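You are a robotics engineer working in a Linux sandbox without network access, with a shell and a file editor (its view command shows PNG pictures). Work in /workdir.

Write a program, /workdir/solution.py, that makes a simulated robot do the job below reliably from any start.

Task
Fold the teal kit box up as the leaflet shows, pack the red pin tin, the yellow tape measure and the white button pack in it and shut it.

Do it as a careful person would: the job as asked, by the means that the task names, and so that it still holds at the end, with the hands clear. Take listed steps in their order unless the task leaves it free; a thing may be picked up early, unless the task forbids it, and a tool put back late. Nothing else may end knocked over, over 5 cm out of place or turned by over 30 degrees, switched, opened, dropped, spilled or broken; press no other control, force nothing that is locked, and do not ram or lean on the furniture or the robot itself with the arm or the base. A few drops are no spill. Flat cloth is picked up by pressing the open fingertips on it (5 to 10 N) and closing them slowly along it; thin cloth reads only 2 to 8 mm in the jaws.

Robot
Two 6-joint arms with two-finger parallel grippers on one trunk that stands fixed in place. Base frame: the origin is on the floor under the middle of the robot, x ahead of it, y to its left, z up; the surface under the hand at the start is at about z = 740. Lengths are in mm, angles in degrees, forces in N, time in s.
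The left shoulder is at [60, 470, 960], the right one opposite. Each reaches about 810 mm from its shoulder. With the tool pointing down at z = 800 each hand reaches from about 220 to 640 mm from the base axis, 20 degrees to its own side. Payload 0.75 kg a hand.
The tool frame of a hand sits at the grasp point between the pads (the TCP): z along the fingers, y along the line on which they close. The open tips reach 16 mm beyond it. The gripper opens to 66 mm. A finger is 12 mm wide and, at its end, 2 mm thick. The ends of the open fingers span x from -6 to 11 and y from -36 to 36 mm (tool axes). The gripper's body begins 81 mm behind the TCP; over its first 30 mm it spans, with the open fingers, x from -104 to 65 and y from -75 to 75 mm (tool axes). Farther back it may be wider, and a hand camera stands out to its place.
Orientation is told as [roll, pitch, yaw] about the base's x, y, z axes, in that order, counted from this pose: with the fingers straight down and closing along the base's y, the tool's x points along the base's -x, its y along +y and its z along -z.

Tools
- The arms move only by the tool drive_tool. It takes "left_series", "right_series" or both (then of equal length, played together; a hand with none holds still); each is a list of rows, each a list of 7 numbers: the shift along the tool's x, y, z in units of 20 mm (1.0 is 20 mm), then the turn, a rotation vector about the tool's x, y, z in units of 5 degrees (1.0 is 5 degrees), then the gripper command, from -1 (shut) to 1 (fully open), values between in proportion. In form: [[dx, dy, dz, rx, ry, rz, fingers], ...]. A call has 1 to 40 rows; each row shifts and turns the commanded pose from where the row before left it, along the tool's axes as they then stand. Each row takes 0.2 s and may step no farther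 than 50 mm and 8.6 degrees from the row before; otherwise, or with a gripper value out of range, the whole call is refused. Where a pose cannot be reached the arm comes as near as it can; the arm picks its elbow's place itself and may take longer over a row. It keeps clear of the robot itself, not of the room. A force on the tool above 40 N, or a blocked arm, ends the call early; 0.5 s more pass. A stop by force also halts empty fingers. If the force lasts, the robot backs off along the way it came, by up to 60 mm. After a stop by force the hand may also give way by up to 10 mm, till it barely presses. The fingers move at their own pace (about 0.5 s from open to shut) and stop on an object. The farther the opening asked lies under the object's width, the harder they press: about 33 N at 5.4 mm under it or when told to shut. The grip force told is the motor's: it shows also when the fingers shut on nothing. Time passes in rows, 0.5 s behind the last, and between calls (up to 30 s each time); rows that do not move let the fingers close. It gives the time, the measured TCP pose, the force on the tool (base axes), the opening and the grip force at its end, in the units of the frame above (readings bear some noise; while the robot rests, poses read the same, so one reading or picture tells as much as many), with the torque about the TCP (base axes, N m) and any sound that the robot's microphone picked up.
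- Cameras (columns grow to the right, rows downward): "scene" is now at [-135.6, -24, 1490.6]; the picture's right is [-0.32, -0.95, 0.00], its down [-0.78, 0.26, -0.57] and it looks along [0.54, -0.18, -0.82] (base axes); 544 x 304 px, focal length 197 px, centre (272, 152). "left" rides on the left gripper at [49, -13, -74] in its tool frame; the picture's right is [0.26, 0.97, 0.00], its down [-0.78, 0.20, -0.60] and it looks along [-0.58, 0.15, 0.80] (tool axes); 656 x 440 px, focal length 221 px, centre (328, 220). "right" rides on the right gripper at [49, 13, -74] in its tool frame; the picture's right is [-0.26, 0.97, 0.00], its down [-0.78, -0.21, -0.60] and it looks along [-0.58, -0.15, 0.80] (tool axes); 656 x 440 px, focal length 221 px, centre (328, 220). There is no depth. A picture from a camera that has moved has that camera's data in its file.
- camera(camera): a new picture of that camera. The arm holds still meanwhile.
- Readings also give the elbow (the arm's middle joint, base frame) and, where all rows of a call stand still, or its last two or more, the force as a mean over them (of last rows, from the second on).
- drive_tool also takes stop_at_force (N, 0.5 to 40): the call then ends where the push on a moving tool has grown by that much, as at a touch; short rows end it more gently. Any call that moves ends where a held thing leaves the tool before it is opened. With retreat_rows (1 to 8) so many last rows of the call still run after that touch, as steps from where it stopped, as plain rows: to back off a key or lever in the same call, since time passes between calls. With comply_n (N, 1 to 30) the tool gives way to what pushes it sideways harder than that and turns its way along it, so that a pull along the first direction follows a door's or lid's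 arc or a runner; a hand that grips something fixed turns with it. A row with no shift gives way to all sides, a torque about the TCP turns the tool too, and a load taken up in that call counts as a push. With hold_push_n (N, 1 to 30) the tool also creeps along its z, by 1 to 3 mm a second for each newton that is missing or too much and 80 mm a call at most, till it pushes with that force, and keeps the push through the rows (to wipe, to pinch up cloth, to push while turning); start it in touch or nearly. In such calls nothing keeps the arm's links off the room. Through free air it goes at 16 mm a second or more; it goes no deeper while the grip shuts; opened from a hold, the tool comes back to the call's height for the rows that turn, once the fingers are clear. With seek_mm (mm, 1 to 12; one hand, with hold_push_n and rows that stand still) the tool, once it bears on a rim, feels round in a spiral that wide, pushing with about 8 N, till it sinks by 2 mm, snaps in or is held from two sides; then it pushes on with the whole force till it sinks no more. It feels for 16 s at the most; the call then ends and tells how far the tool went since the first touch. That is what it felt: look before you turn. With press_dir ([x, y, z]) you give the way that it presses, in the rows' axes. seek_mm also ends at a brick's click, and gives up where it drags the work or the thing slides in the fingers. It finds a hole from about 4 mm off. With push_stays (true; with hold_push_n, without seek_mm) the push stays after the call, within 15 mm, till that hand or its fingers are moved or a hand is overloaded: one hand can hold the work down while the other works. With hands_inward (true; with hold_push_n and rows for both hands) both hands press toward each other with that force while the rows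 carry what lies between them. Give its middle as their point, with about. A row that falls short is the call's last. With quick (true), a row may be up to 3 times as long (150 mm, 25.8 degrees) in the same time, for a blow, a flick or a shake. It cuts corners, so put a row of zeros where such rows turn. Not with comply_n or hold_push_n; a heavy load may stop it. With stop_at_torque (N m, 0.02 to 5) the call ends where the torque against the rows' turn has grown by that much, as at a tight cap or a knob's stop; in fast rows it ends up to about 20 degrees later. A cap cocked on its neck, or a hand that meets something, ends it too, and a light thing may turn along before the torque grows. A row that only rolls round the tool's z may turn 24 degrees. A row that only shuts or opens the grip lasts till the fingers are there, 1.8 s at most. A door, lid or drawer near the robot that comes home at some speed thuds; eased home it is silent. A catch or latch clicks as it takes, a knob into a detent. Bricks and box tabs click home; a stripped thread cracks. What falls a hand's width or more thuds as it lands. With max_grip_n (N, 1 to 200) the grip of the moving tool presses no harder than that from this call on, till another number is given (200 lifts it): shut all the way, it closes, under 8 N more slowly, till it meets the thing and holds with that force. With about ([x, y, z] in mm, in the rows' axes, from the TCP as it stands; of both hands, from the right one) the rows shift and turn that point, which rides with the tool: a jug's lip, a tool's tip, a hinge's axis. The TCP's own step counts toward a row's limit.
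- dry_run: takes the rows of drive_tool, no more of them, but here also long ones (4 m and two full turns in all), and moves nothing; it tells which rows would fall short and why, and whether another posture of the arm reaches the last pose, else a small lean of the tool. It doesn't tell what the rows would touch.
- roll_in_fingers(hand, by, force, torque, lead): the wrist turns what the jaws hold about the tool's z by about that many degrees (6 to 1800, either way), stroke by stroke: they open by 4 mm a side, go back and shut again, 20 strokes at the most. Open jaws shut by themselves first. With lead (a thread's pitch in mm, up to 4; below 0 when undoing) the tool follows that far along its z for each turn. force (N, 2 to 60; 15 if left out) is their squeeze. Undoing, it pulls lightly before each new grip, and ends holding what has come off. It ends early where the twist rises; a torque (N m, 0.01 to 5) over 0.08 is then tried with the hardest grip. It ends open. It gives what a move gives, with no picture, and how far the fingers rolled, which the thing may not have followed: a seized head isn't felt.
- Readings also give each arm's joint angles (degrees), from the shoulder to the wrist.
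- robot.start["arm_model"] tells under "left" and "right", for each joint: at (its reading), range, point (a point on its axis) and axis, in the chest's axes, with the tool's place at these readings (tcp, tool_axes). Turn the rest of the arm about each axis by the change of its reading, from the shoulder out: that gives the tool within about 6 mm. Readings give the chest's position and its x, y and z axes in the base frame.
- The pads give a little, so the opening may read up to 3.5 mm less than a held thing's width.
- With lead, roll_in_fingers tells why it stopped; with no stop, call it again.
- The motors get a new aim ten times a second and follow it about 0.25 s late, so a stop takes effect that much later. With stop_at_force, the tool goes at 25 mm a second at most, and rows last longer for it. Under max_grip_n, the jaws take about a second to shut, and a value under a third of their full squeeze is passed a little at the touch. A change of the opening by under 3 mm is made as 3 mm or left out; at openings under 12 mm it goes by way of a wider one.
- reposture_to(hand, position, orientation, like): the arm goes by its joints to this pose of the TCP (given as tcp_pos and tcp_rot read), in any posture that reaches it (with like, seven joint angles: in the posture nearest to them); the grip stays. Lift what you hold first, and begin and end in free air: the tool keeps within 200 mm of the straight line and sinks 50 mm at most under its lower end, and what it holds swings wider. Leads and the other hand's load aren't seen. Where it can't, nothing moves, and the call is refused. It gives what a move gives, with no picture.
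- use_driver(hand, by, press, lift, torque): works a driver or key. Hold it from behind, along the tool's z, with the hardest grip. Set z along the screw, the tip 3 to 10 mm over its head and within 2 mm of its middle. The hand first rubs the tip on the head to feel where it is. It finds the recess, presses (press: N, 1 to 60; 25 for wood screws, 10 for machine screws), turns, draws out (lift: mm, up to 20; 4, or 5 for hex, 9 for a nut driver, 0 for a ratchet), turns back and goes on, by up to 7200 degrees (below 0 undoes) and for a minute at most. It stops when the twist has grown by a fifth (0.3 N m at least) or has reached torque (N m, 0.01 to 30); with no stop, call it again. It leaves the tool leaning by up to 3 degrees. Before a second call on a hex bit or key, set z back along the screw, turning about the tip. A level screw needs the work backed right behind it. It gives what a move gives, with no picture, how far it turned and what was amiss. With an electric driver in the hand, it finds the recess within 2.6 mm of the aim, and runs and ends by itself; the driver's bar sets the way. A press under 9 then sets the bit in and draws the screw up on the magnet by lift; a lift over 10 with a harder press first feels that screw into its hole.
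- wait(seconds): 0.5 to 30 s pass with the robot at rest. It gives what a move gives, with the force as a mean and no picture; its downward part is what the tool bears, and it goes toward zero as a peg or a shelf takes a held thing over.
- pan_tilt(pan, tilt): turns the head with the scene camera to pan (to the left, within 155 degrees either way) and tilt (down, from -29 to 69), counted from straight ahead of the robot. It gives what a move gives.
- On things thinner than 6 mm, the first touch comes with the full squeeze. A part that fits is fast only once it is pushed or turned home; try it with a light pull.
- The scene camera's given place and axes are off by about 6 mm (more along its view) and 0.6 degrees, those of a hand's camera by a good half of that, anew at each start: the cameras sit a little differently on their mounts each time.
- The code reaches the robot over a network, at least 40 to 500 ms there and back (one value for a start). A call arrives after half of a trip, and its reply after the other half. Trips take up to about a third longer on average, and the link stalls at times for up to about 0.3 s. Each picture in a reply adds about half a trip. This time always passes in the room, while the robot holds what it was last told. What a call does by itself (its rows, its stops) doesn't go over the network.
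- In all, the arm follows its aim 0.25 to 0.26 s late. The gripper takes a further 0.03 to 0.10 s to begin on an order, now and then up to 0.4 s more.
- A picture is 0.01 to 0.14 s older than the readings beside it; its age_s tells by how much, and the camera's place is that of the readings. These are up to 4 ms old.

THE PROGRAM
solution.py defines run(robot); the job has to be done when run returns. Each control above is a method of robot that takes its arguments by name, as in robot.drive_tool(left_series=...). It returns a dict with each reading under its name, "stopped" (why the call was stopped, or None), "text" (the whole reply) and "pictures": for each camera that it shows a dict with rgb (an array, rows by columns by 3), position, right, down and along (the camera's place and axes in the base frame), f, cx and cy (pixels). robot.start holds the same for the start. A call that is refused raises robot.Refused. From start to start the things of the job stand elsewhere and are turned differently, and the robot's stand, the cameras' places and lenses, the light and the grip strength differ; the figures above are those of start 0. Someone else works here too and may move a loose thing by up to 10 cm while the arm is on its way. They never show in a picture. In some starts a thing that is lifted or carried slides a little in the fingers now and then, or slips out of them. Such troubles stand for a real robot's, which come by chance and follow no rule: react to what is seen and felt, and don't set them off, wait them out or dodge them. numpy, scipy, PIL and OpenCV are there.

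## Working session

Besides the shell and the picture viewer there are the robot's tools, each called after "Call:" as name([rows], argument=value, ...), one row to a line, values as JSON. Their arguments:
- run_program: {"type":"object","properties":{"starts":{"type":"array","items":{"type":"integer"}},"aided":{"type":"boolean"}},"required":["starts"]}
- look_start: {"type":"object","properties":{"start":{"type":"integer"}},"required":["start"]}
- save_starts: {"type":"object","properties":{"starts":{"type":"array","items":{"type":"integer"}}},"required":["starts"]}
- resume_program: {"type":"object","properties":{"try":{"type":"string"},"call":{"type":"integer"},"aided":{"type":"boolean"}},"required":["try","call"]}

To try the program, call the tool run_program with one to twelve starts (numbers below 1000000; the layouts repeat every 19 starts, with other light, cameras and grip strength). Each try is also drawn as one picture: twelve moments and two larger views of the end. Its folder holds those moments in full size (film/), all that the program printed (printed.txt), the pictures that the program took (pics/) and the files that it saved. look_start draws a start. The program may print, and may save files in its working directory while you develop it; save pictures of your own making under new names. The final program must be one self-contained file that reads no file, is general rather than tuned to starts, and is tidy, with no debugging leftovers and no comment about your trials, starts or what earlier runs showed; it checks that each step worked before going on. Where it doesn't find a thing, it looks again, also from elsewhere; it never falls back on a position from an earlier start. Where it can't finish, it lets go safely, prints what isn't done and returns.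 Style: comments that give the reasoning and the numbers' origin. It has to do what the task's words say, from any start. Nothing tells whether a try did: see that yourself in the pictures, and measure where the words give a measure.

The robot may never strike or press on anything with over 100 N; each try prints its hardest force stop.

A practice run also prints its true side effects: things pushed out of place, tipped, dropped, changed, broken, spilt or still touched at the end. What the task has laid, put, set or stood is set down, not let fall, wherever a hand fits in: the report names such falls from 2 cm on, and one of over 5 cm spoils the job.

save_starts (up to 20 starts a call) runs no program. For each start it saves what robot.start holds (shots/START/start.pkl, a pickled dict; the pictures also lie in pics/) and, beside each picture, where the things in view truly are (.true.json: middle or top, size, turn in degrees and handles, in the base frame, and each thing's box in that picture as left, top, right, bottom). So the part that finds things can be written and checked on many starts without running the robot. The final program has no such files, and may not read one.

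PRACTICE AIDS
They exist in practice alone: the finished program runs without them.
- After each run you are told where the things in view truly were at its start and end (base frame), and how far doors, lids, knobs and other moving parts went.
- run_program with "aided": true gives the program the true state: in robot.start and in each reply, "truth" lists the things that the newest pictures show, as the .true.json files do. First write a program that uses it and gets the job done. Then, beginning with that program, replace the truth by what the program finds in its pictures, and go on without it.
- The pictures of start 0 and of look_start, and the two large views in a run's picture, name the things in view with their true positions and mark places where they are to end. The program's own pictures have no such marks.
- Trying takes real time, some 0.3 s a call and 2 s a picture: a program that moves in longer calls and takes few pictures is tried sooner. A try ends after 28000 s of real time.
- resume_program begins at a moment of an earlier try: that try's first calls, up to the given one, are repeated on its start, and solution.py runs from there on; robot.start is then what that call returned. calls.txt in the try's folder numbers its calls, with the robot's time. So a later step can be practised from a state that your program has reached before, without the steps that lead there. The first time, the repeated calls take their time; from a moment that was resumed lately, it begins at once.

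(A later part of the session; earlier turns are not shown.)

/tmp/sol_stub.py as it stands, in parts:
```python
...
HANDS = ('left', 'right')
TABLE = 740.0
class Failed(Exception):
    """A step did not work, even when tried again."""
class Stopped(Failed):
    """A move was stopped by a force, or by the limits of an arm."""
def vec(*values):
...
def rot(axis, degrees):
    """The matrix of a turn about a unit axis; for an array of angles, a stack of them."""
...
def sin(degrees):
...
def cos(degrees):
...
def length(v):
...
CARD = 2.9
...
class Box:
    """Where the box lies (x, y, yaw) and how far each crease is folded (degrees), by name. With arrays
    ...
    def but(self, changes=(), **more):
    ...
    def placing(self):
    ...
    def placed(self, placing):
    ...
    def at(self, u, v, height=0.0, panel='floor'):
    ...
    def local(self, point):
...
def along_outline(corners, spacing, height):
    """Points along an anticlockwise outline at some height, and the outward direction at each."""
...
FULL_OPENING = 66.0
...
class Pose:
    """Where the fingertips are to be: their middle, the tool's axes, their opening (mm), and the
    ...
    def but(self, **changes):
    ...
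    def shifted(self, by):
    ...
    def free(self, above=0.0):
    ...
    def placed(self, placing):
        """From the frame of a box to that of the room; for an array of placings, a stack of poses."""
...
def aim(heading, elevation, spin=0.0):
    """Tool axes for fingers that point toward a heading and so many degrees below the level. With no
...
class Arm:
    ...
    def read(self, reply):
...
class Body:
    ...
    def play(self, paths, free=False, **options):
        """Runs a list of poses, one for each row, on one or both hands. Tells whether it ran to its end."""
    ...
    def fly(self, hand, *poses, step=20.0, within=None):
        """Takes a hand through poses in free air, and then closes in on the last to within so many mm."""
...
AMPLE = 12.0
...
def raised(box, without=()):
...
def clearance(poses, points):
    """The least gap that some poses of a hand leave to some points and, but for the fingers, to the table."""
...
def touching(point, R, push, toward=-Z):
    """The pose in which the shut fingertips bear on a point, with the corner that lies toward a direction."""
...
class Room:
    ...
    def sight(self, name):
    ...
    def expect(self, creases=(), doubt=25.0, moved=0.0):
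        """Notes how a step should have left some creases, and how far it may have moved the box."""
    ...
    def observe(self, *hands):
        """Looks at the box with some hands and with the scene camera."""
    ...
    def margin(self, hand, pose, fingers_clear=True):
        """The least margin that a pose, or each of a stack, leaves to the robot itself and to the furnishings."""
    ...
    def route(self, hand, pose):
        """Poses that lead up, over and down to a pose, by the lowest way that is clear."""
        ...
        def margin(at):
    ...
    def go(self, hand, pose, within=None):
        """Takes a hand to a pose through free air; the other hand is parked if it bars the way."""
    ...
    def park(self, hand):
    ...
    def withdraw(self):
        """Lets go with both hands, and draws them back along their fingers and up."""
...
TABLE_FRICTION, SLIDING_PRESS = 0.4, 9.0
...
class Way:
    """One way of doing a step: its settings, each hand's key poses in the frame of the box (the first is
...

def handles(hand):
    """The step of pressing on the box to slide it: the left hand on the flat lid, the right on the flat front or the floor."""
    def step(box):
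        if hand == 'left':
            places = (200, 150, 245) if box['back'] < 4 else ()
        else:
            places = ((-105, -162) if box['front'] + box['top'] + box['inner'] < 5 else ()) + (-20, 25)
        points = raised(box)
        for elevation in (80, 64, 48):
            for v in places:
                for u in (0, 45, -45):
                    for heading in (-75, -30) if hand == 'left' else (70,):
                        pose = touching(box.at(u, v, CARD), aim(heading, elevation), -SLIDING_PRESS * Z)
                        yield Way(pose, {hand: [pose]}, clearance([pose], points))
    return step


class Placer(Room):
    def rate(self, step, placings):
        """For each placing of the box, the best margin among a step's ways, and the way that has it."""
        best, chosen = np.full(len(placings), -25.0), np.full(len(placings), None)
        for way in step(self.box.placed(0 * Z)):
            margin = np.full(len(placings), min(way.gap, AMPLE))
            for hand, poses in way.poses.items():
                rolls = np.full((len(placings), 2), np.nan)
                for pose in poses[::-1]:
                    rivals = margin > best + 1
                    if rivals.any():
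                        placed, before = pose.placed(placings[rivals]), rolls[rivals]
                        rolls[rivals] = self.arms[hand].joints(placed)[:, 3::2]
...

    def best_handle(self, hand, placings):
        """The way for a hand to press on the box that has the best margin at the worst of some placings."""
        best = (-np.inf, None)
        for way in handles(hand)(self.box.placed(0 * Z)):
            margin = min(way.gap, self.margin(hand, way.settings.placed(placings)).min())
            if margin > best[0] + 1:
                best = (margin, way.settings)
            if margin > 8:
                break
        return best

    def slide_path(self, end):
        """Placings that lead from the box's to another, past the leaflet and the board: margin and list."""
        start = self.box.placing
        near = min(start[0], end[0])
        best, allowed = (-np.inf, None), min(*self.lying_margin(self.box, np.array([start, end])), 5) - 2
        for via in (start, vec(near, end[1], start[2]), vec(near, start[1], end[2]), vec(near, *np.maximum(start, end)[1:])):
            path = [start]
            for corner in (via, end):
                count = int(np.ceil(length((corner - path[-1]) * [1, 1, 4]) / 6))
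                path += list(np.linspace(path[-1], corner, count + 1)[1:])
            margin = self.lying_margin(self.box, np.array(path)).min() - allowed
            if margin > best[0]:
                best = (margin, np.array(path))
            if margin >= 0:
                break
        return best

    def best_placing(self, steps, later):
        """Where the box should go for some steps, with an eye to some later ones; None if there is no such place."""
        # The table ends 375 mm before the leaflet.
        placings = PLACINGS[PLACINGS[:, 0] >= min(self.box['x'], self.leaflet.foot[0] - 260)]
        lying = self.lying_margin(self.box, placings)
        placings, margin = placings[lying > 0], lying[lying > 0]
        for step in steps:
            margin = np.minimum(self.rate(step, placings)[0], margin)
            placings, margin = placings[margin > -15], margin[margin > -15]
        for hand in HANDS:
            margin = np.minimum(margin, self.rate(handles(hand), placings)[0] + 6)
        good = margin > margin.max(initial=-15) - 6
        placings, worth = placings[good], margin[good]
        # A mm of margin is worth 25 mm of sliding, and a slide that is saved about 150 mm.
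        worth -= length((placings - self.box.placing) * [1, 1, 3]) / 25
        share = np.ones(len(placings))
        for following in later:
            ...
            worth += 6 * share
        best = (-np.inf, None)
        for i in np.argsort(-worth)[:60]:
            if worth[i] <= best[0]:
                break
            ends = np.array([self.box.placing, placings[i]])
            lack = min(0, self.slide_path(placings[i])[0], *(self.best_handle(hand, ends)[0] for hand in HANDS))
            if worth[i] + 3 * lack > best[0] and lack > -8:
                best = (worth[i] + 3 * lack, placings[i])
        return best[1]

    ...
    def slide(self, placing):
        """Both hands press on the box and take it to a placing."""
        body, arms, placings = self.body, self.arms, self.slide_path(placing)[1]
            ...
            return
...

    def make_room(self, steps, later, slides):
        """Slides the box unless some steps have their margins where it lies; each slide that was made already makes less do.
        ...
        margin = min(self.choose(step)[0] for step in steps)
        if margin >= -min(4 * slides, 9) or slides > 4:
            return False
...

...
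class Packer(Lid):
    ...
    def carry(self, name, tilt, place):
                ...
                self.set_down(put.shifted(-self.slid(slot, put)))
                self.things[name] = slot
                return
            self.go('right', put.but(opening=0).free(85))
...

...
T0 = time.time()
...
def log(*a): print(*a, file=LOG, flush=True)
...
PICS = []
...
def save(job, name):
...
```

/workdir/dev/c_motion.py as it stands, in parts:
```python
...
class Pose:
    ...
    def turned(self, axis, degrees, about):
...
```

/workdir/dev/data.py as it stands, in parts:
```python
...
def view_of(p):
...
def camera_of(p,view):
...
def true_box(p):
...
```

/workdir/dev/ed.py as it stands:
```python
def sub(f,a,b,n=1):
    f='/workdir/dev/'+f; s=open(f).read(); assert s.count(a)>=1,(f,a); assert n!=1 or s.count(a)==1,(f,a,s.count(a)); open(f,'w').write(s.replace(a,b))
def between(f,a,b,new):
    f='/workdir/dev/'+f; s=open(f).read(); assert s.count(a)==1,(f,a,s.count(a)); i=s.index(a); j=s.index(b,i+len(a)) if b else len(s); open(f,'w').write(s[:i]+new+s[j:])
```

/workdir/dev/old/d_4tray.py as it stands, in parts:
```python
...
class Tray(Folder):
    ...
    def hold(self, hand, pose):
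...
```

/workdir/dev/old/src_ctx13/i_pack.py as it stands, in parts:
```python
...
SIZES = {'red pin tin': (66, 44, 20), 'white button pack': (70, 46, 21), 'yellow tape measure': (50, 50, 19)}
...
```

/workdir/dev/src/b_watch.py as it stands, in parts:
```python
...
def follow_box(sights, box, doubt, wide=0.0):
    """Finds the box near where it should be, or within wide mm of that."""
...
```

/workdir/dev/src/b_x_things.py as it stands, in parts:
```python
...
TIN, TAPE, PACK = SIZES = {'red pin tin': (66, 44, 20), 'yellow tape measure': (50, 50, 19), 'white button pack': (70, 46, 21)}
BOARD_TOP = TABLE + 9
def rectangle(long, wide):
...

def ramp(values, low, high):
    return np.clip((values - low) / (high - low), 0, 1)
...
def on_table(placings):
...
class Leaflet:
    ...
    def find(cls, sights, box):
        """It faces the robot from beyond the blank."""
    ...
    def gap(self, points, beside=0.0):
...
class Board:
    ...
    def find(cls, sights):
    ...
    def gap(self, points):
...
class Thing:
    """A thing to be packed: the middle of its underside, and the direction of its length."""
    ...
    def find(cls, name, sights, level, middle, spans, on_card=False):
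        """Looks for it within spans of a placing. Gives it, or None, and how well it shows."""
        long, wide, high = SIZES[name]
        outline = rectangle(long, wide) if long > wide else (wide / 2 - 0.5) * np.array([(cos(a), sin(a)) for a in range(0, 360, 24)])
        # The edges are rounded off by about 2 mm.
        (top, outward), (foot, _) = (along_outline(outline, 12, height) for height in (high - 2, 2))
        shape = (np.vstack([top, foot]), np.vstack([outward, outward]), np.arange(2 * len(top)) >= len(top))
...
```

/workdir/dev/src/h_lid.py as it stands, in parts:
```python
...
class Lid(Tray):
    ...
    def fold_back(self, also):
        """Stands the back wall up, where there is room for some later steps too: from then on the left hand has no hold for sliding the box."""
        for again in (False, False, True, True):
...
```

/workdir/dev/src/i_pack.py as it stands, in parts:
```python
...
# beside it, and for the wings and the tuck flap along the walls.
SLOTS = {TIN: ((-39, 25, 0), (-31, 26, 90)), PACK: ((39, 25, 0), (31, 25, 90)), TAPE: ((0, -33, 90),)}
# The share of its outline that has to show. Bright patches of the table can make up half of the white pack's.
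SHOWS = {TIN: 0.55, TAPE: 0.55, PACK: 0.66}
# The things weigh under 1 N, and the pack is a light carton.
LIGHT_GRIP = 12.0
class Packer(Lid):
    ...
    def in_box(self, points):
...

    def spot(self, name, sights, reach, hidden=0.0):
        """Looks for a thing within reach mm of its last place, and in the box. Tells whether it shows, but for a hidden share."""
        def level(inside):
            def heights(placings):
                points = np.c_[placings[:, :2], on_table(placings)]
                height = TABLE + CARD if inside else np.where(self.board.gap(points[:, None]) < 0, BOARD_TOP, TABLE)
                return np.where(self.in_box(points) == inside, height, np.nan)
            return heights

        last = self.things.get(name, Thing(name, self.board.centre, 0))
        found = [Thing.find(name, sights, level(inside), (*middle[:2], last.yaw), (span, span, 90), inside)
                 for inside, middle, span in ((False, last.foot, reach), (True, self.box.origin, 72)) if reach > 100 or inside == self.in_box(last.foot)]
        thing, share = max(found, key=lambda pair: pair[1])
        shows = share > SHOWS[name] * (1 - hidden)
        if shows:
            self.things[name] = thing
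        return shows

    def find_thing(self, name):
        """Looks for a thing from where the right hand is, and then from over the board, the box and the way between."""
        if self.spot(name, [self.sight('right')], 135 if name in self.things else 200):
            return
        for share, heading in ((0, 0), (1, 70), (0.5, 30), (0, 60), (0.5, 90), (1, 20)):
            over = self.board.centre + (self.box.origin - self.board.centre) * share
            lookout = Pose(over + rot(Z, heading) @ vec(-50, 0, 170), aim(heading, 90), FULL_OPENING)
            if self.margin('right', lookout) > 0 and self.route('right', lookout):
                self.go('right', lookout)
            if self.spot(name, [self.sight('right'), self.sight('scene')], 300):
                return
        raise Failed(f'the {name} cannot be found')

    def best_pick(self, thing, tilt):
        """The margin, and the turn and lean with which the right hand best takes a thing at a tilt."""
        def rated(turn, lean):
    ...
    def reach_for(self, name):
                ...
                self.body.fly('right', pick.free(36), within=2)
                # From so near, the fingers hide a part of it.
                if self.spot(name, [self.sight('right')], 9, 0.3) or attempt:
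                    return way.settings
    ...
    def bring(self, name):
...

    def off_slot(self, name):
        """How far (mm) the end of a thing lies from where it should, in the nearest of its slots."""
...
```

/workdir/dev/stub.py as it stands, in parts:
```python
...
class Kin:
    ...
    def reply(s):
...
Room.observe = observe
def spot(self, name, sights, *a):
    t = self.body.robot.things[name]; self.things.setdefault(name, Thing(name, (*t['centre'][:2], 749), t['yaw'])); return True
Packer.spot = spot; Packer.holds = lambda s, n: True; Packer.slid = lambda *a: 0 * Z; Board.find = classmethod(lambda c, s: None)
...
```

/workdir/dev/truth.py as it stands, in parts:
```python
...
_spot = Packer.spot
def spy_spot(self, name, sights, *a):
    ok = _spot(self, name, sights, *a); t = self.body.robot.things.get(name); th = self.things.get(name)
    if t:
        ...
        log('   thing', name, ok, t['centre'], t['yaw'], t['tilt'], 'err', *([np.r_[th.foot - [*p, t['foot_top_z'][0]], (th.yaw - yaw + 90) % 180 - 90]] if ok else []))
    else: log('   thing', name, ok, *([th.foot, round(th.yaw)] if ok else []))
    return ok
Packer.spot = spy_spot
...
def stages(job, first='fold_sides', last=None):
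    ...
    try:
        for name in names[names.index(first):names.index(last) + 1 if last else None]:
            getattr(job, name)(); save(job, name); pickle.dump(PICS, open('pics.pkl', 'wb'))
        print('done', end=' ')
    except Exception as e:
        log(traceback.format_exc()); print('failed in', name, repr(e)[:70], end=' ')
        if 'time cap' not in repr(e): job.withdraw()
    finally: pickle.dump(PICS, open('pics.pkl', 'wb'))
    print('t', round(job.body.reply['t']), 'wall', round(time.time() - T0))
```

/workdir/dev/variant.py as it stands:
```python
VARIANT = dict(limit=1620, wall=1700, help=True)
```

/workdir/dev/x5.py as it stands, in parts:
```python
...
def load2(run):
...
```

```bash
cd /workdir/dev; python3 - <<'E'
exec(open('/workdir/dev/ed.py').read())
between('src/e_place.py', "def handles(hand):", "class Placer(Room):", '''def handles(box, hand, alone):
    """The ways of pressing on the box to slide it. Two hands press far apart: the left on the flat lid, the right
    on the flat front or the floor. A hand alone cannot turn the box, and presses near its centre of weight."""
    if alone:
        places = (50, 10)
    elif hand == 'left':
        places = (200, 150, 245) if box['back'] < 4 else ()
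    else:
        places = ((-105, -162) if box['front'] + box['top'] + box['inner'] < 5 else ()) + (-20, 25)
    points = raised(box)
    for elevation in (80, 64, 48):
        for v in places:
            for u in (0, 45, -45):
                for heading in (-75, -30) if hand == 'left' else (70,):
                    pose = touching(box.at(u, v, CARD), aim(heading, elevation), -SLIDING_PRESS * Z)
                    yield Way(pose, {hand: [pose]}, clearance([pose], points))


''')
between('src/e_place.py', "    def best_handle(", "    def slide_path(", '''    def slide_holds(self, placings):
        """For each placing, the margin with which the box can be slid there, and the pose of each hand that does it."""
        def rate_hand(hand, alone):
            return self.rate(lambda box: (Way(way.settings, way.poses, min(way.gap, self.margin(hand, way.settings.placed(self.box.placing))))
                                          for way in handles(box, hand, alone)), placings)

        (left, left_ways), (right, right_ways) = (rate_hand(hand, False) for hand in HANDS)
        best, holds = np.minimum(left, right), [{'left': a, 'right': b} for a, b in zip(left_ways, right_ways)]
        for hand in HANDS:
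            margins, ways = rate_hand(hand, True)
            for i in np.nonzero((np.minimum(margins, -4) > best) & (np.abs(placings[:, 2] - self.box['yaw']) < 2.6))[0]:
                best[i], holds[i] = min(margins[i], -4), {hand: ways[i]}
        return best, holds

''')
between('src/e_place.py', "        for hand in HANDS:\n            margin = np.minimum(margin, self.rate(handles(hand)", "        good = ", '''        margin = np.minimum(margin, self.slide_holds(placings)[0] + 6)
''')
between('src/e_place.py', "            ends = np.array([self.box.placing, placings[i]])", "            if worth[i] + 3 * lack", '''            lack = min(0, self.slide_path(placings[i])[0])
''')
between('src/e_place.py', '''        """Both hands press on the box and take it''', "    def make_room(", '''        """The hands press on the box and take it to a placing."""
        body, arms, placings = self.body, self.arms, self.slide_path(placing)[1]
        paths = {hand: list(map(way.settings.placed, placings)) for hand, way in self.slide_holds(placing[None])[1][0].items()}
        for hand in HANDS:
            if hand not in paths:
                self.park(hand)
        for hand, path in paths.items():
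            self.go(hand, path[0].free(70))
        self.observe(*paths)
        if length(self.box.placing - placings[0]) > 6:
            return
        for hand, path in paths.items():
            body.fly(hand, path[0].free(10), within=2)
        self.expect(moved=length(placing - placings[0]) / 3)
        bearing = body.play({hand: body.path(hand, [path[0].free(), path[0]], 3) for hand, path in paths.items()})
        if not bearing or not body.play({hand: [b.but(push=b.push + (b.p - a.p) / max(length(b.p - a.p), 2) * TABLE_FRICTION * SLIDING_PRESS)
                                                for a, b in zip(path, path[1:])] for hand, path in paths.items()}):
            raise Stopped('the box does not slide')
        # The arms are soft, so they are led on by what they still lack.
        lack = {hand: (path[-1].p - arms[hand].pose.p) * [1, 1, 0] for hand, path in paths.items()}
        if max(map(length, lack.values())) > 3:
            body.play({hand: body.path(hand, [arms[hand].goal.shifted(lack[hand])], 3) for hand in paths})
        ends = {hand: path[-1].but(p=arms[hand].pose.p) for hand, path in paths.items()}
        body.play({hand: body.path(hand, [end, end.free(), end.free(15)], 5) + [end.free(z) for z in (33, 52, 70)] for hand, end in ends.items()})
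        self.box, self.doubt = self.box.placed(placing), {**self.doubt, 'x': 10, 'y': 10, 'yaw': 3 if len(paths) == 2 else 7}
        self.observe(*paths)

''')
sub('src/e_place.py', "        good = margin > margin.max(initial=-15) - 6\n", "        good = margin > max(margin.max(initial=-15) - 6, -15)\n")
sub('src/e_place.py', "        if margin >= -min(4 * slides, 9) or slides > 4:", "        if margin >= -min(4 * slides, 9) or slides > 4 or self.filled:")
sub('src/e_place.py', "class Placer(Room):\n", "class Placer(Room):\n    # Once things lie in the box, its floor offers no hold.\n    filled = False\n\n")
sub('src/i_pack.py', "                self.things[name] = slot\n", "                self.things[name], self.filled = slot, True\n")
sub('src/h_lid.py', "from then on the left hand has no hold for sliding the box.", "from then on the box can no longer be turned.")
E
./build.sh spy.py truth.py variant.py r.py; cp ../solution.py /tmp/sol_stub.py; sed -i 's/limit=1620, wall=1700/limit=9620, wall=91700/' /tmp/sol_stub.py; (nohup bash all.sh > /tmp/all.txt 2>&1 &); cat x6.py | head -60; cat x5.py | head -30; ls /workdir/runs/057_start31 /workdir/runs/057_start31/pics | head -40
```

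```text
__name__='x'; exec(open('/workdir/dev/x5.py').read())
def tryit(p,tag,inside=None):
    v=view_of(p); c=camera_of(p,v); t=p['things'][PACK]; xy,y=seen(p,t['centre'],t['yaw']); z=t['foot_top_z'][0]; b=true_box(p); inside=z<746
    th,sh=Thing.find(PACK,[(v,c)],lambda pl:np.full(len(pl),z),(b['x'],b['y'],0) if inside else (*(xy+[40,-30]),0),(72,72,90) if inside else (135,135,90),inside)
    print(tag,'in' if inside else 'out',(th.foot[:2]-xy).round(1),round((th.yaw-y+90)%180-90),round(sh,2),end=' | ')
P=load2('057')
for n in (649,654,672,674,677,682,684,686,689,694,697): tryit(P[n],n)
print()
for s in (31,32,33,35,36,37,40,47,48):
    for p in load(s):
        if p['name']=='right' and PACK in p['things'] and ('true_things' in p['who'] or 'pack' in p['who'][-3:] and 'true_observe' in p['who']):
            tip=Calibration('right',p['cal']['right']).tip(p['q'])[0]; d=length(seen(p,p['things'][PACK]['centre'],0)[0]-tip[:2])
            if d<30 or tip[2]>950: tryit(p,f'{s}:{d:.0f}')
print()
exec(open('/workdir/dev/data.py').read())
def load2(run):
    d=glob.glob(f'/workdir/runs/{run}*')[0]; P=pickle.load(open(d+'/pics.pkl','rb'))
    F=sorted([f for f in glob.glob(d+'/pics/*.png') if '/000_' not in f],key=lambda f:int(os.path.basename(f).split('_')[0]))[-len(P):]
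    for p,f in zip(P,F): p['file']=f; assert p['name'] in os.path.basename(f)
    return {p['n']:p for p in P}
def outline(im,v,c,th,col):
    o=rectangle(th.length,th.width) if th.length>th.width else 25*np.array([(cos(a),sin(a)) for a in range(0,360,24)])
    for h in (0,th.height):
        px=v.project(c,th.foot+np.c_[o,np.full(len(o),h)]@rot(Z,th.yaw).T); cv2.polylines(im,[np.round(px*16).astype(np.int32)],True,col,1,cv2.LINE_AA,4)
if __name__=='__main__':
  P=load2('057'); ims=[]
  for n in (649,654,672,682,686,697):
    p=P[n]; v=view_of(p); c=camera_of(p,v); t=p['things'][PACK]; xy,y=seen(p,t['centre'],t['yaw']); im=v.rgb.copy()
    outline(im,v,c,Thing(PACK,(*xy,t['foot_top_z'][0]),y),(255,0,0)); ims.append(label(im[:330,100:560].copy(),str(n)))
  for n in (599,600,601):
    p=P[n]; v=view_of(p); c=camera_of(p,v); ims.append(label(cv2.resize(draw(v,c,true_box(p)),(460,330)),str(n)))
  sheet(ims,3)
/workdir/runs/057_start31:
calls.txt
ck_stand_back.pkl
film
film.png
log.txt
pics
pics.pkl
printed.txt
solution.py

/workdir/runs/057_start31/pics:
573_left.json
573_left.png
574_right.json
574_right.png
575_scene.json
575_scene.png
576_right.json
576_right.png
577_right.json
577_right.png
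578_right.json
578_right.png
581_left.json
581_left.png
582_right.json
582_right.png
583_scene.json
583_scene.png
598_left.json
598_left.png
599_right.json
599_right.png
600_scene.json
600_scene.png
603_left.json
603_left.png
604_right.json
604_right.png
```

```bash
cd /workdir/dev; python3 - <<'E'
exec(open('/workdir/dev/ed.py').read())
between('src/i_pack.py', "SLOTS = {", "# The things weigh", '''SLOTS = {TIN: ((-41, 24, 0), (-33, 29, 90)), TAPE: ((-24, -34, 90),), PACK: ((33, 10, 90), (39, 10, 0))}
# The share of its outline that has to show, out of the box and in it. Bright patches of the table can make up half of the white pack's.
SHOWS = {TIN: (0.55, 0.5), TAPE: (0.55, 0.5), PACK: (0.66, 0.4)}
''')
between('src/i_pack.py', "    def spot(self", "    def find_thing(", '''    def spot(self, name, sights, reach, hidden=0.0):
        """Looks for a thing within reach mm of its last place, and in the box. Gives it if it shows, but for a hidden share."""
        def level(inside):
            def heights(placings):
                points = np.c_[placings[:, :2], on_table(placings)]
                height = TABLE + CARD if inside else np.where(self.board.gap(points[:, None]) < 0, BOARD_TOP, TABLE)
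                return np.where(self.in_box(points) == inside, height, np.nan)
            return heights

        last, best = self.things.get(name, Thing(name, self.board.centre, 0)), (1 - hidden, None)
        for inside, middle, span in ((False, last.foot, reach), (True, self.box.origin, 72)):
            if inside == self.in_box(last.foot) or reach > 100 and name in self.things:
                thing, share = Thing.find(name, sights, level(inside), (*middle[:2], last.yaw), (span, span, 90), inside)
                if share / SHOWS[name][inside] > best[0]:
                    best = (share / SHOWS[name][inside], thing)
        return best[1]

''')
between('src/i_pack.py', "    def find_thing(", "    def best_pick(", '''    def find_thing(self, name):
        """Looks for a thing from where the right hand is, and then from over the board, the box and the way between."""
        thing = self.spot(name, [self.sight('right')], 135 if name in self.things else 200)
        for share, heading in ((0, 0), (1, 70), (0.5, 30), (0, 60), (0.5, 90), (1, 20)):
            if thing is None:
                over = self.board.centre + (self.box.origin - self.board.centre) * share
                lookout = Pose(over + rot(Z, heading) @ vec(-50, 0, 170), aim(heading, 90), FULL_OPENING)
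                if self.margin('right', lookout) > 0 and self.route('right', lookout):
                    self.go('right', lookout)
                thing = self.spot(name, [self.sight('right'), self.sight('scene')], 300)
        if thing is None:
            raise Failed(f'the {name} cannot be found')
        self.things[name] = thing

''')
sub('src/i_pack.py', "                # From so near, the fingers hide a part of it.\n", "                # From so near, the fingers hide a part of it; the look only tells that it is still there.\n")
between('src/i_pack.py', "    def off_slot(", None, '''    def lies_well(self, name, leeway):
        """Whether a thing leaves room for the wings and the tuck flap; and, by lying near a slot, for the things that follow it."""
        thing = self.things[name]
        outline = self.box.local(thing.foot + np.c_[plan_of(name), 0 * plan_of(name)[:, 0]] @ rot(Z, thing.yaw).T)
        turned = [abs(sin(thing.yaw - self.box['yaw'] - yaw)) * (thing.length > thing.width) for _, _, yaw in SLOTS[name]]
        off = min(length(thing.foot - self.box.at(u, v, CARD)) + turn * thing.length / 3 for (u, v, _), turn in zip(SLOTS[name], turned))
        return np.all(np.abs(outline[:, :2] - (0, 3)) < vec(81, 67) + leeway / 3) and (name == PACK or off < 10 + leeway)

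    def pack(self, name):
        for leeway in (0, 0, 3, 6, 10):
            self.bring(name)
            self.observe('right')
            self.find_thing(name)
            if self.lies_well(name, leeway):
                return
        raise Failed(f'the {name} does not get to its place in the box')
''')
sub('src/b_x_things.py', '''        long, wide, high = SIZES[name]
        outline = rectangle(long, wide) if long > wide else (wide / 2 - 0.5) * np.array([(cos(a), sin(a)) for a in range(0, 360, 24)])
''', '''        long, wide, high = SIZES[name]
''')
sub('src/b_x_things.py', "along_outline(outline, 12, height)", "along_outline(plan_of(name), 12, height)")
sub('src/b_x_things.py', "def ramp(values", '''def plan_of(name):
    long, wide, _ = SIZES[name]
    return rectangle(long, wide) if long > wide else (wide / 2 - 0.5) * np.array([(cos(a), sin(a)) for a in range(0, 360, 24)])


def ramp(values''')
sub('src/b_x_things.py', "Gives it, or None, and how well it shows.", "Gives it, and how well it shows.")
sub('spy.py' if 0 else 'truth.py', '''    ok = _spot(self, name, sights, *a); t = self.body.robot.things.get(name); th = self.things.get(name)''', '''    th = _spot(self, name, sights, *a); t = self.body.robot.things.get(name); ok = th is not None''')
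sub('truth.py', "round(th.yaw)] if ok else []))\n    return ok", "round(th.yaw)] if ok else []))\n    return th")
sub('stub.py', "self.things.setdefault(name, Thing(name, (*t['centre'][:2], 749), t['yaw'])); return True", "return self.things.get(name, Thing(name, (*t['centre'][:2], 749), t['yaw']))")
E
cat data.py; cat /tmp/a.txt /tmp/b.txt | cut -c1-220
```

```text
exec(open('/workdir/dev/lib.py').read())
import json
from PIL import Image
def load(start, run='052'):
    d=glob.glob(f'/workdir/runs/{run}_start{start}')[0]; P=pickle.load(open(d+'/pics.pkl','rb'))
    F=sorted([f for f in glob.glob(d+'/pics/*.png') if '/000_' not in f],key=lambda f:int(os.path.basename(f).split('_')[0]))
    for p,f in zip(P,F): p['file']=f; assert p['name'] in os.path.basename(f); p['step']=[w for w in p['who'] if w not in('true_observe','true_things','g','spy_look')][-1]
    return P
def view_of(p):
    j=json.load(open(p['file'][:-4]+'.json')); j['rgb']=np.array(Image.open(p['file']).convert('RGB'))
    return View(p['name'],j,p['q'],p['opening'],Calibration(p['name'],p['cal'][p['name']]).mount() if p['name'] in HANDS else None)
def camera_of(p,view):
    return Calibration(p['name'],p['cal'][p['name']]).camera(p['q']) if p['name'] in HANDS else moved(view.given,p['scene_error'])
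def seen(p,xy,yaw):
    true,s=p['frame']; d=s[2]-true[2]
    return (rot(Z,d)@(vec(xy[0],xy[1],0)-true*[1,1,0])+s*[1,1,0])[:2],yaw+d
def true_box(p):
    st={k:v for k,v in p['truth'].items() if k not in('z','tilt')}; xy,yaw=seen(p,(st['x'],st['y']),st['yaw']); return Box(st).placed((*xy,yaw))
def draw(view,camera,box,im=None,col=(255,255,0),s=1):
    im=np.ascontiguousarray(cv2.resize(view.rgb.astype(np.float32),None,fx=s,fy=s,interpolation=cv2.INTER_CUBIC).clip(0,255).astype(np.uint8)) if im is None else im
    o=Outline(view,camera,box)
    for at in [view.project(camera,box.at(*f,n)) for n,f in zip(o.names,o.flat)]: cv2.circle(im,tuple(np.round((at+.5)*s-.5).astype(int).tolist()),0,col,-1)
    return im
def sheet(ims,cols,name='m',w=None):
    H=max(i.shape[0] for i in ims); W=max(i.shape[1] for i in ims)
    if w: ims=[cv2.resize(i,None,fx=min(w/i.shape[1],w*.67/i.shape[0]),fy=min(w/i.shape[1],w*.67/i.shape[0]),interpolation=cv2.INTER_AREA) for i in ims]; H=max(i.shape[0] for i in ims); W=max(i.shape[1] for i in ims)
    ims=[np.pad(i,((0,H-i.shape[0]),(0,W-i.shape[1]),(0,0))) for i in ims]; ims+=[ims[0]*0]*(-len(ims)%cols)
    Image.fromarray(np.vstack([np.hstack(ims[r:r+cols]) for r in range(0,len(ims),cols)])).save(f'/workdir/v/{name}.png')
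def label(im,t): cv2.putText(im,t,(3,16),0,.55,(255,80,80),2); return im
def survey_of(s):
    """the survey's pictures with the calibration that was found, and the last truth of the things"""
    P=load(s,'051' if s<31 else '052'); ref=P[-1]; n=next((i for i,p in enumerate(P) if p['name']=='scene'),None)
    T={}
    for p in P[::-1]: T.update(p['things'])
    for p in P[:n+1]: p.update(cal=ref['cal'],scene_error=ref['scene_error'],frame=ref['frame'])
    return P[:n+1],T,P
```

```bash
cd /workdir/dev; cat lib.py; cat > x8.py <<'E'
__name__='x'; exec(open('/workdir/dev/x5.py').read())
_m=types.ModuleType('solmod') if 0 else None
for run,ns in (('058',(592,593,594)),('057',(598,599,600))):
    P=load2(run); ps=[P[n] for n in ns if n in P]
    S=[(v,camera_of(p,v)) for p in ps for v in [view_of(p)]]; p=ps[-1]; tb=true_box(p)
    prior=Box(p['prior']).but(back=41,lid=9); doubt={**p['doubt'],'back':9,'lid':9,'x':6,'y':6,'yaw':2.5,**dict.fromkeys(p['locked'],1.0)}
    for d in (doubt,{**p['doubt'],**dict.fromkeys(p['locked'],1.0)}):
        t=time.time(); f=follow_box(S,prior,d); print(run,round(f.share,2),f.count,{k:(round(prior[k]),round(f.box[k]),round(tb[k])) for k in ('x','y','yaw','back','lid','tuck')},round(time.time()-t,1))
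E
python3 x8.py
```

```text
import glob, pickle, sys, os, time
for f in sorted(glob.glob('/workdir/dev/src/*.py')): exec(compile(open(f).read(), f, 'exec'))
VARIANT = dict(side=(170, 200, 20), tries=2, tuck=(48, 42, 115), limit=1650, wall=7400, G=16)
np.set_printoptions(suppress=True, precision=1, linewidth=200)
058 0.73 463 {'x': (426, 431, 431), 'y': (-29, -33, -32), 'yaw': (-7, -9, -9), 'back': (41, 40, 40), 'lid': (9, 10, 10), 'tuck': (56, 59, 55)} 2.2
058 0.72 445 {'x': (426, 429, 431), 'y': (-29, -33, -32), 'yaw': (-7, -8, -9), 'back': (41, 49, 40), 'lid': (9, 1, 10), 'tuck': (56, 59, 55)} 1.3
057 0.68 156 {'x': (427, 428, 430), 'y': (-29, -28, -31), 'yaw': (-8, -9, -9), 'back': (41, 38, 39), 'lid': (9, 9, 9), 'tuck': (63, 63, 57)} 0.8
057 0.7 166 {'x': (427, 426, 430), 'y': (-29, -32, -31), 'yaw': (-8, -8, -9), 'back': (41, 43, 39), 'lid': (9, 4, 9), 'tuck': (63, 67, 57)} 0.5
```

```bash
cd /workdir/dev; python3 - <<'E'
exec(open('/workdir/dev/ed.py').read())
between('truth.py', "    try:\n        for name in names[", None, '''    for name in names[names.index(first):names.index(last) + 1 if last else None]:
        try:
            getattr(job, name)(); save(job, name)
        except Exception as e:
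            log(traceback.format_exc()); print('failed in', name, repr(e)[:70], end=' ')
            if 'time cap' in repr(e): break
            try: job.withdraw(); job.sure = False
            except Exception: break
            if name in ('stand_back', 'shut') or not VARIANT.get('go_on'): break
        finally: pickle.dump(PICS, open('pics.pkl', 'wb'))
    else: print('done', end=' ')
    print('t', round(job.body.reply['t']), 'wall', round(time.time() - T0))
''')
E
sleep 200; cat /tmp/all.txt | cut -c1-220; ls -lt /tmp/off/log* | head -4
```

```text
0 foot 487 t 1092 pics 173 cpu 36 [278. 157.   0.] [[312,160,0],[330,160,0],[384,300,-10],[354,200,-5],[330,160,0],[348,120,5],[324,120,-5],[318,120,-15],[324,100,-10]]
1 foot 467 t 1058 pics 161 cpu 34 [302. 161.  16.] [[378,340,-15],[324,200,5],[336,60,0],[318,80,15],[336,80,5],[348,60,5],[354,40,-5]]
2 foot 604 t 962 pics 137 cpu 25 [453.  83.   5.] [[432,100,5],[408,80,-10],[408,60,-5],[402,40,-5]]
3 foot 494 t 964 pics 133 cpu 20 [343.  57.  18.] [[384,220,0],[354,80,0],[360,80,-5]]
failed in fold_sides Failed('there is no room on the table for the next step') t 214 wall 130
4 foot 469 t 214 pics 48 cpu 15 [300.   7.  26.] [[294,60,25],[366,320,-25],[366,320,-25],[366,320,-25],[366,320,-25],[366,320,-25]]
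5 foot 554 t 955 pics 131 cpu 26 [403. 144.  -7.] [[378,100,0],[378,100,0],[354,80,-5]]
6 foot 484 t 1070 pics 169 cpu 34 [287.  42. -17.] [[336,100,5],[378,280,-15],[318,220,-15],[294,180,-15],[324,120,15],[354,100,10],[264,-40,-25],[312,-40,-15]]
failed in fold_sides Failed('there is no room on the table for the next step') t 216 wall 203
7 foot 471 t 216 pics 48 cpu 12 [293.  81.  -5.] [[300,100,20],[372,340,-20],[372,340,-20],[372,340,-20],[372,340,-20],[372,340,-20]]
8 foot 524 t 1011 pics 145 cpu 26 [341. 162.  -5.] [[390,120,5],[372,120,0],[306,120,-5],[366,100,-5],[354,80,-10]]
16 foot 536 t 978 pics 135 cpu 24 [385. 117.  -4.] [[372,120,20],[414,120,10],[378,60,0]]
9 foot 474 t 995 pics 139 cpu 23 [304.  22.  27.] [[306,40,25],[366,-40,15],[354,0,5],[354,0,-5]]
10 foot 481 t 1073 pics 167 cpu 41 [273. 165. -20.] [[312,180,-5],[384,320,-5],[324,200,5],[342,80,0],[348,120,5],[354,80,5],[378,80,0],[366,60,0]]
11 foot 605 t 948 pics 131 cpu 18 [454.  84.   8.] [[432,100,5],[396,80,-15],[390,60,-5]]
12 foot 532 t 928 pics 127 cpu 23 [381.  90.  17.] [[384,100,0],[378,60,-5]]
13 foot 525 t 1026 pics 147 cpu 28 [374. 157.   1.] [[396,120,5],[372,120,0],[366,220,0],[354,120,0],[366,120,-5],[360,80,-5]]
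14 foot 474 t 1024 pics 145 cpu 23 [272.  -2.   3.] [[312,100,0],[300,160,25],[366,-40,15],[354,-20,5],[354,-20,-5]]
15 foot 474 t 1097 pics 173 cpu 30 [285.  55.  11.] [[312,100,0],[300,160,25],[360,340,-25],[324,200,5],[330,220,-10],[294,180,-10],[342,120,5],[354,40,5],[354,20,-5]]
17 foot 487 t 1072 pics 159 cpu 27 [289.  34.   8.] [[324,60,5],[372,300,-20],[348,60,5],[324,220,-15],[342,120,5],[354,60,5],[378,60,0]]
18 foot 485 t 1147 pics 187 cpu 37 [282. 136. -15.] [[330,140,5],[360,140,15],[294,200,-5],[354,120,5],[354,220,10],[324,140,10],[336,140,5],[342,140,5],[354,140,5],[378,100,0],[366,60,0]]
-rw-r--r-- 1 agent agent 29872 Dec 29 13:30 /tmp/off/log16.txt
-rw-r--r-- 1 agent agent 35949 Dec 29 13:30 /tmp/off/log18.txt
-rw-r--r-- 1 agent agent 31366 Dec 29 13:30 /tmp/off/log8.txt
-rw-r--r-- 1 agent agent 32763 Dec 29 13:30 /tmp/off/log17.txt
```

```bash
cd /workdir/dev; grep -A14 -m1 ">slide \[366" /tmp/off/log4.txt | cut -c1-200;  grep -A14 -m1 ">slide \[372" /tmp/off/log7.txt | cut -c1-200; grep -A14 -m2 ">slide \[378" /tmp/off/log5.txt | cut -c1-200; grep -c "!" /tmp/off/log*.txt | tr '\n' ' '
```

```text
>slide [366. 320. -25.]
  47 go l [ 46 146  74] e[-0.  0. -0.] F[0 0 0] o0 g5 | 
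  48 go r [  46 -159   76] e[-0. -0.  0.] F[0 0 0] o0 g5 | 
  49 slide l [ 46 146  14] e[0. 0. 0.] F[0 0 0] o0 g5 | 
  50 slide r [  46 -159   16] e[0. 0. 0.] F[0 0 0] o0 g5 | 
  51 slide l [ 46 146   4] e[ 0. -0.  0.] F[0 0 0] o0 g5 r [  46 -159    6] e[-0. -0.  0.] F[0 0 0] o0 g5 | 
   !  slide the right arm does not reach far enough
>back_off
  52 withdraw l [ 46 148  18] e[ 0. -0.  0.] F[0 0 0] o10 g5 | 
  53 withdraw l [ 46 148  95] e[ 0. -0. -0.] F[0 0 0] o10 g5 | 
  54 withdraw r [  43 -168   17] e[-0. -0.  0.] F[0 0 0] o10 g5 | 
  55 withdraw r [  43 -168   95] e[-0. -0.  0.] F[0 0 0] o10 g5 | 
  margin strokes_on -25.0
>best_placing
<best_placing [366. 320. -25.] cpu 1.9
>slide [372. 340. -20.]
  47 go l [ 46 146  74] e[ 0. -0.  0.] F[0 0 0] o0 g5 | 
  48 go r [  46 -159   76] e[-0. -0.  0.] F[0 0 0] o0 g5 | 
  49 slide l [ 46 146  14] e[0. 0. 0.] F[0 0 0] o0 g5 | 
  50 slide r [  46 -159   16] e[ 0. -0. -0.] F[0 0 0] o0 g5 | 
  51 slide l [ 46 146   4] e[ 0. -0.  0.] F[0 0 0] o0 g5 r [  46 -159    6] e[ 0. -0. -0.] F[0 0 0] o0 g5 | 
   !  slide the right arm does not reach far enough
>back_off
  52 withdraw l [ 46 148  18] e[-0.  0.  0.] F[0 0 0] o10 g5 | 
  53 withdraw l [ 46 148  95] e[ 0. -0.  0.] F[0 0 0] o10 g5 | 
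  54 withdraw r [  43 -168   17] e[ 0. -0.  0.] F[0 0 0] o10 g5 | 
  55 withdraw r [  43 -168   95] e[ 0. -0.  0.] F[0 0 0] o10 g5 | 
  margin strokes_on -25.0
>best_placing
<best_placing [372. 340. -20.] cpu 1.5
>slide [378. 100.   0.]
  103 go l [  1 196  74] e[-0. -0.  0.] F[0 0 0] o0 g5 | 
  104 go r [   2 -101   74] e[-0. -0. -0.] F[0 0 0] o0 g5 | 
  105 slide l [  1 196  14] e[-0. -0.  0.] F[0 0 0] o0 g5 | 
  106 slide r [   2 -101   14] e[-0.  0.  0.] F[0 0 0] o0 g5 | 
  107 slide l [  1 196   4] e[-0. -0.  0.] F[0 0 0] o0 g5 r [   2 -101    4] e[0. 0. 0.] F[0 0 0] o0 g5 | 
  108 slide l [-42 147   4] e[-0. -0. -0.] F[0 0 0] o0 g5 r [  -5 -147    4] e[-0. -0. -0.] F[0 0 0] o0 g5 | 
  109 slide l [-42 147  74] e[-0. -0.  0.] F[0 0 0] o0 g5 r [  -5 -147   74] e[0. 0. 0.] F[0 0 0] o0 g5 | 
  margin ear_step 12.0
  margin ear_step 12.0
  110 go r [  95 -118   80] e[-0. -0.  0.] F[0 0 0] o40 g5 | 
  111 go l [ 0 41 76] e[-0. -0.  0.] F[0 0 0] o0 g5 | 
  margin ear_step 12.0
  margin ear_step 12.0
>push_ear far front ear 55
--
>slide [378. 100.   0.]
  234 go l [  1 196  74] e[-0. -0. -0.] F[0 0 0] o0 g5 | 
  235 go r [-43 -16  74] e[-0. -0.  0.] F[0 0 0] o0 g5 | 
  236 slide l [  1 196  14] e[-0. -0.  0.] F[0 0 0] o0 g5 | 
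  237 slide r [-43 -16  14] e[-0.  0.  0.] F[0 0 0] o0 g5 | 
  238 slide l [  1 196   4] e[-0. -0.  0.] F[0 0 0] o0 g5 r [-43 -16   4] e[-0. -0. -0.] F[0 0 0] o0 g5 | 
  239 slide l [  6 196   4] e[ 0. -0.  0.] F[0 0 0] o0 g5 r [-39 -16   4] e[-0.  0.  0.] F[0 0 0] o0 g5 | 
  240 slide l [  6 196  74] e[-0. -0.  0.] F[0 0 0] o0 g5 r [-39 -16  74] e[-0.  0.  0.] F[0 0 0] o0 g5 | 
  margin strokes_on 4.7
  margin strokes_on 4.7
  241 go r [ -48 -430  240] e[-0. -0. -0.] F[0 0 0] o66 g5 | 
  242 go l [-100  205   81] e[-0. -0.  0.] F[0 0 0] o66 g5 | 
  margin strokes_on 4.7
  margin strokes_on 4.7
>lift near wing left 205
/tmp/off/log.txt:0 /tmp/off/log0.txt:0 /tmp/off/log1.txt:0 /tmp/off/log10.txt:0 /tmp/off/log11.txt:0 /tmp/off/log12.txt:0 /tmp/off/log13.txt:0 /tmp/off/log14.txt:0 /tmp/off/log15.txt:0 /tmp/off/log16.txt:0 /tmp/off/log17.txt:0 /tmp/off/log18.txt:0 /tmp/off/log2.txt:0 /tmp/off/log3.txt:0 /tmp/off/log4.txt:5 /tmp/off/log5.txt:0 /tmp/off/log6.txt:0 /tmp/off/log7.txt:5 /tmp/off/log8.txt:0 /tmp/off/log9.txt:0 
```

```bash
cd /workdir/dev; python3 - <<'E'
exec(open('/workdir/dev/ed.py').read())
between('src/e_place.py', "    def slide_holds(", "    def slide_path(", '''    def best_handles(self, hand, alone, paths):
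        """For each of some paths of the box, the pose in which a hand has the best margin all along it, and that margin."""
        best, chosen = np.full(len(paths), -25.0), np.full(len(paths), None)
        for pose, gap in handles(self.box.placed(0 * Z), hand, alone):
            margin = np.full(len(paths), min(gap, AMPLE, self.margin(hand, pose.placed(self.box.placing))))
            rivals = margin > best + 1
            if rivals.any():
                along = self.margin(hand, pose.placed(paths[rivals].reshape(-1, 3))).reshape(rivals.sum(), -1)
                margin[rivals] = np.minimum(margin[rivals], along.min(1))
                better = margin > best + 1
                best[better], chosen[better] = margin[better], pose
        return best, chosen

    def slide_holds(self, paths):
        """For each of some paths, the margin with which the box can be slid along it, and the pose of each hand that does it."""
        (left, left_poses), (right, right_poses) = (self.best_handles(hand, False, paths) for hand in HANDS)
        best, holds = np.minimum(left, right), [dict(zip(HANDS, poses)) for poses in zip(left_poses, right_poses)]
        straight = np.nonzero((best < -4) & (np.abs(paths[:, -1, 2] - self.box['yaw']) < 2.6))[0]
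        for hand in HANDS if len(straight) else ():
            for i, margin, pose in zip(straight, *self.best_handles(hand, True, paths[straight])):
                if min(margin, -4) > best[i]:
                    best[i], holds[i] = min(margin, -4), {hand: pose}
        return best, holds

''')
sub('src/e_place.py', "yield Way(pose, {hand: [pose]}, clearance([pose], points))", "yield pose, clearance([pose], points)")
sub('src/e_place.py', '''"""The ways of pressing on the box to slide it. Two hands press far apart: the left on the flat lid, the right
    on the flat front or the floor.''', '''"""Poses for pressing on the box to slide it, with their gaps. Two hands press far apart: the left on the flat lid,
    the right on the flat front or the floor.''')
sub('src/e_place.py', "self.slide_holds(placings)[0] + 6)", "self.slide_holds(placings[:, None])[0] + 6)")
between('src/e_place.py', "            lack = min(0, self.slide_path(placings[i])[0])", "            if worth[i] + 3 * lack", '''            clear, path = self.slide_path(placings[i])
            lack = min(0, clear, self.slide_holds(path[None, ::-4][:, ::-1])[0][0] + 4)
''')
sub('src/e_place.py', "paths = {hand: list(map(way.settings.placed, placings)) for hand, way in self.slide_holds(placing[None])[1][0].items()}", "paths = {hand: list(map(pose.placed, placings)) for hand, pose in self.slide_holds(placings[None])[1][0].items()}")
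sub('src/e_place.py', "path[None, ::-4][:, ::-1]", "path[None]")
sub('src/e_place.py', "and lack > -8:", "and lack > -5:")
sub('src/e_place.py', "        if length(self.box.placing - placings[0]) > 6:\n            return\n", "        if length(self.box.placing - placings[0]) > 6:\n            return\n")
E
echo "VARIANT = dict(limit=2100, wall=8300, help=True, go_on=True)" > variant.py
./build.sh spy.py truth.py variant.py r.py; cp ../solution.py /tmp/sol_stub.py; sed -i 's/, go_on=True//' /tmp/sol_stub.py; (python3 stub.py 4 10 13 6 > /tmp/a.txt 2>&1 &  python3 stub.py 7 18 1 15 > /tmp/b.txt 2>&1; wait); cat /tmp/a.txt /tmp/b.txt | grep -v '^x=\|^done' | cut -c1-250 | sed 's/, /,/g'; grep -c "!" /tmp/off/log*.txt | tr '\n' ' '
```

```text
4 foot 469 t 1133 pics 179 cpu 38 [300.   7.  26.] [[294,60,25],[366,300,-20],[312,220,-10],[318,220,-15],[288,180,-10],[324,120,15],[348,60,10],[360,60,10],[300,120,-20],[318,100,-10]]
10 foot 481 t 1040 pics 159 cpu 29 [273. 165. -20.] [[312,180,-5],[384,320,-5],[330,220,-5],[306,240,-15],[336,120,5],[264,-40,-25],[306,-20,-10]]
13 foot 525 t 1027 pics 147 cpu 29 [374. 157.   1.] [[396,120,5],[372,120,0],[366,220,0],[354,120,0],[366,120,-5],[354,100,-5]]
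6 foot 484 t 1069 pics 169 cpu 31 [287.  42. -17.] [[336,100,5],[378,280,-15],[318,220,-15],[294,180,-15],[324,120,15],[354,100,10],[264,-40,-25],[312,-40,-15]]
failed in fold_sides Failed('there is no room on the table for the next step') t 124 wall 15
7 foot 471 t 124 pics 18 cpu 15 [293.  81.  -5.] [[300,100,20]]
18 foot 485 t 1141 pics 187 cpu 35 [282. 136. -15.] [[330,140,5],[360,140,15],[294,200,-5],[354,120,5],[354,220,10],[324,140,10],[336,140,5],[342,140,5],[354,140,5],[378,100,0],[360,80,0]]
1 foot 467 t 1067 pics 161 cpu 29 [302. 161.  16.] [[378,340,-15],[324,200,5],[336,60,0],[318,80,15],[336,80,5],[348,60,5],[354,40,-5]]
15 foot 474 t 1121 pics 173 cpu 32 [285.  55.  11.] [[312,100,0],[300,160,25],[378,320,-15],[276,-40,5],[300,240,-20],[294,180,-10],[342,120,5],[354,40,5],[354,20,-5]]
/tmp/off/log.txt:0 /tmp/off/log0.txt:0 /tmp/off/log1.txt:0 /tmp/off/log10.txt:0 /tmp/off/log11.txt:0 /tmp/off/log12.txt:0 /tmp/off/log13.txt:0 /tmp/off/log14.txt:0 /tmp/off/log15.txt:0 /tmp/off/log16.txt:0 /tmp/off/log17.txt:0 /tmp/off/log18.txt:0 /tmp/off/log2.txt:0 /tmp/off/log3.txt:0 /tmp/off/log4.txt:0 /tmp/off/log5.txt:0 /tmp/off/log6.txt:0 /tmp/off/log7.txt:0 /tmp/off/log8.txt:0 /tmp/off/log9.txt:0 
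```

```bash
cd /workdir/dev; python3 - <<'E'
exec(open('/workdir/dev/ed.py').read())
sub('src/e_place.py', "        margin = np.minimum(margin, self.slide_holds(placings[:, None])[0] + 6)\n", """        # Where no hold lasts all the way, it takes two slides.
        margin = np.minimum(margin, np.maximum(self.slide_holds(placings[:, None])[0] + 6, -5))
""")
between('src/e_place.py', "            clear, path = self.slide_path(placings[i])", "        return best[1]\n", '''            clear, path = self.slide_path(placings[i])
            for part in (path, path[:len(path) * 2 // 3 + 1]):
                lack = min(0, clear, self.slide_holds(part[None])[0][0] + 4)
                value = worth[i] + 3 * lack - 8 * (part is not path)
                if value > best[0] and lack > -5:
                    best = (value, part[-1])
                if lack > -5:
                    break
''')
sub('src/e_place.py', "np.argsort(-worth)[:60]", "np.argsort(-worth)[:30]")
E
./build.sh spy.py truth.py variant.py r.py; cp ../solution.py /tmp/sol_stub.py; sed -i 's/, go_on=True//' /tmp/sol_stub.py; (python3 stub.py 4 10  > /tmp/a.txt 2>&1 &  python3 stub.py 7 15 > /tmp/b.txt 2>&1; wait); cat /tmp/a.txt /tmp/b.txt | grep -v '^x=\|^done' | cut -c1-250 | sed 's/, /,/g'; grep -c "!" /tmp/off/log{4,10,7,15}.txt | tr '\n' ' '; grep "<best" /tmp/off/log7.txt
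```

```text
4 foot 469 t 1133 pics 179 cpu 38 [300.   7.  26.] [[294,60,25],[366,300,-20],[312,220,-10],[318,220,-15],[288,180,-10],[324,120,15],[348,60,10],[360,60,10],[300,120,-20],[318,100,-10]]
10 foot 481 t 1040 pics 159 cpu 32 [273. 165. -20.] [[312,180,-5],[384,320,-5],[330,220,-5],[306,240,-15],[336,120,5],[264,-40,-25],[306,-20,-10]]
7 foot 471 t 1105 pics 175 cpu 35 [293.  81.  -5.] [[300,100,20],[315,340,11],[372,340,-20],[324,200,5],[348,60,5],[348,120,10],[354,80,10],[360,60,10],[372,20,0]]
15 foot 474 t 1121 pics 173 cpu 39 [285.  55.  11.] [[312,100,0],[300,160,25],[378,320,-15],[276,-40,5],[300,240,-20],[294,180,-10],[342,120,5],[354,40,5],[354,20,-5]]
/tmp/off/log4.txt:0 /tmp/off/log10.txt:0 /tmp/off/log7.txt:0 /tmp/off/log15.txt:0 <best_placing [300. 100.  20.] cpu 2.2
<best_placing [315.4 340.   10.7] cpu 2.4
<best_placing [372. 340. -20.] cpu 1.4
<best_placing [324. 200.   5.] cpu 1.9
<best_placing [348.  60.   5.] cpu 1.6
<best_placing [348.  60.   5.] cpu 1.5
<best_placing [348.  60.   5.] cpu 1.5
<best_placing [348.  60.   5.] cpu 1.5
<best_placing [348.  60.   5.] cpu 1.5
<best_placing [348. 120.  10.] cpu 1.8
<best_placing [354.  80.  10.] cpu 1.2
<best_placing [360.  60.  10.] cpu 1.2
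<best_placing [372.  20.   0.] cpu 1.3
```

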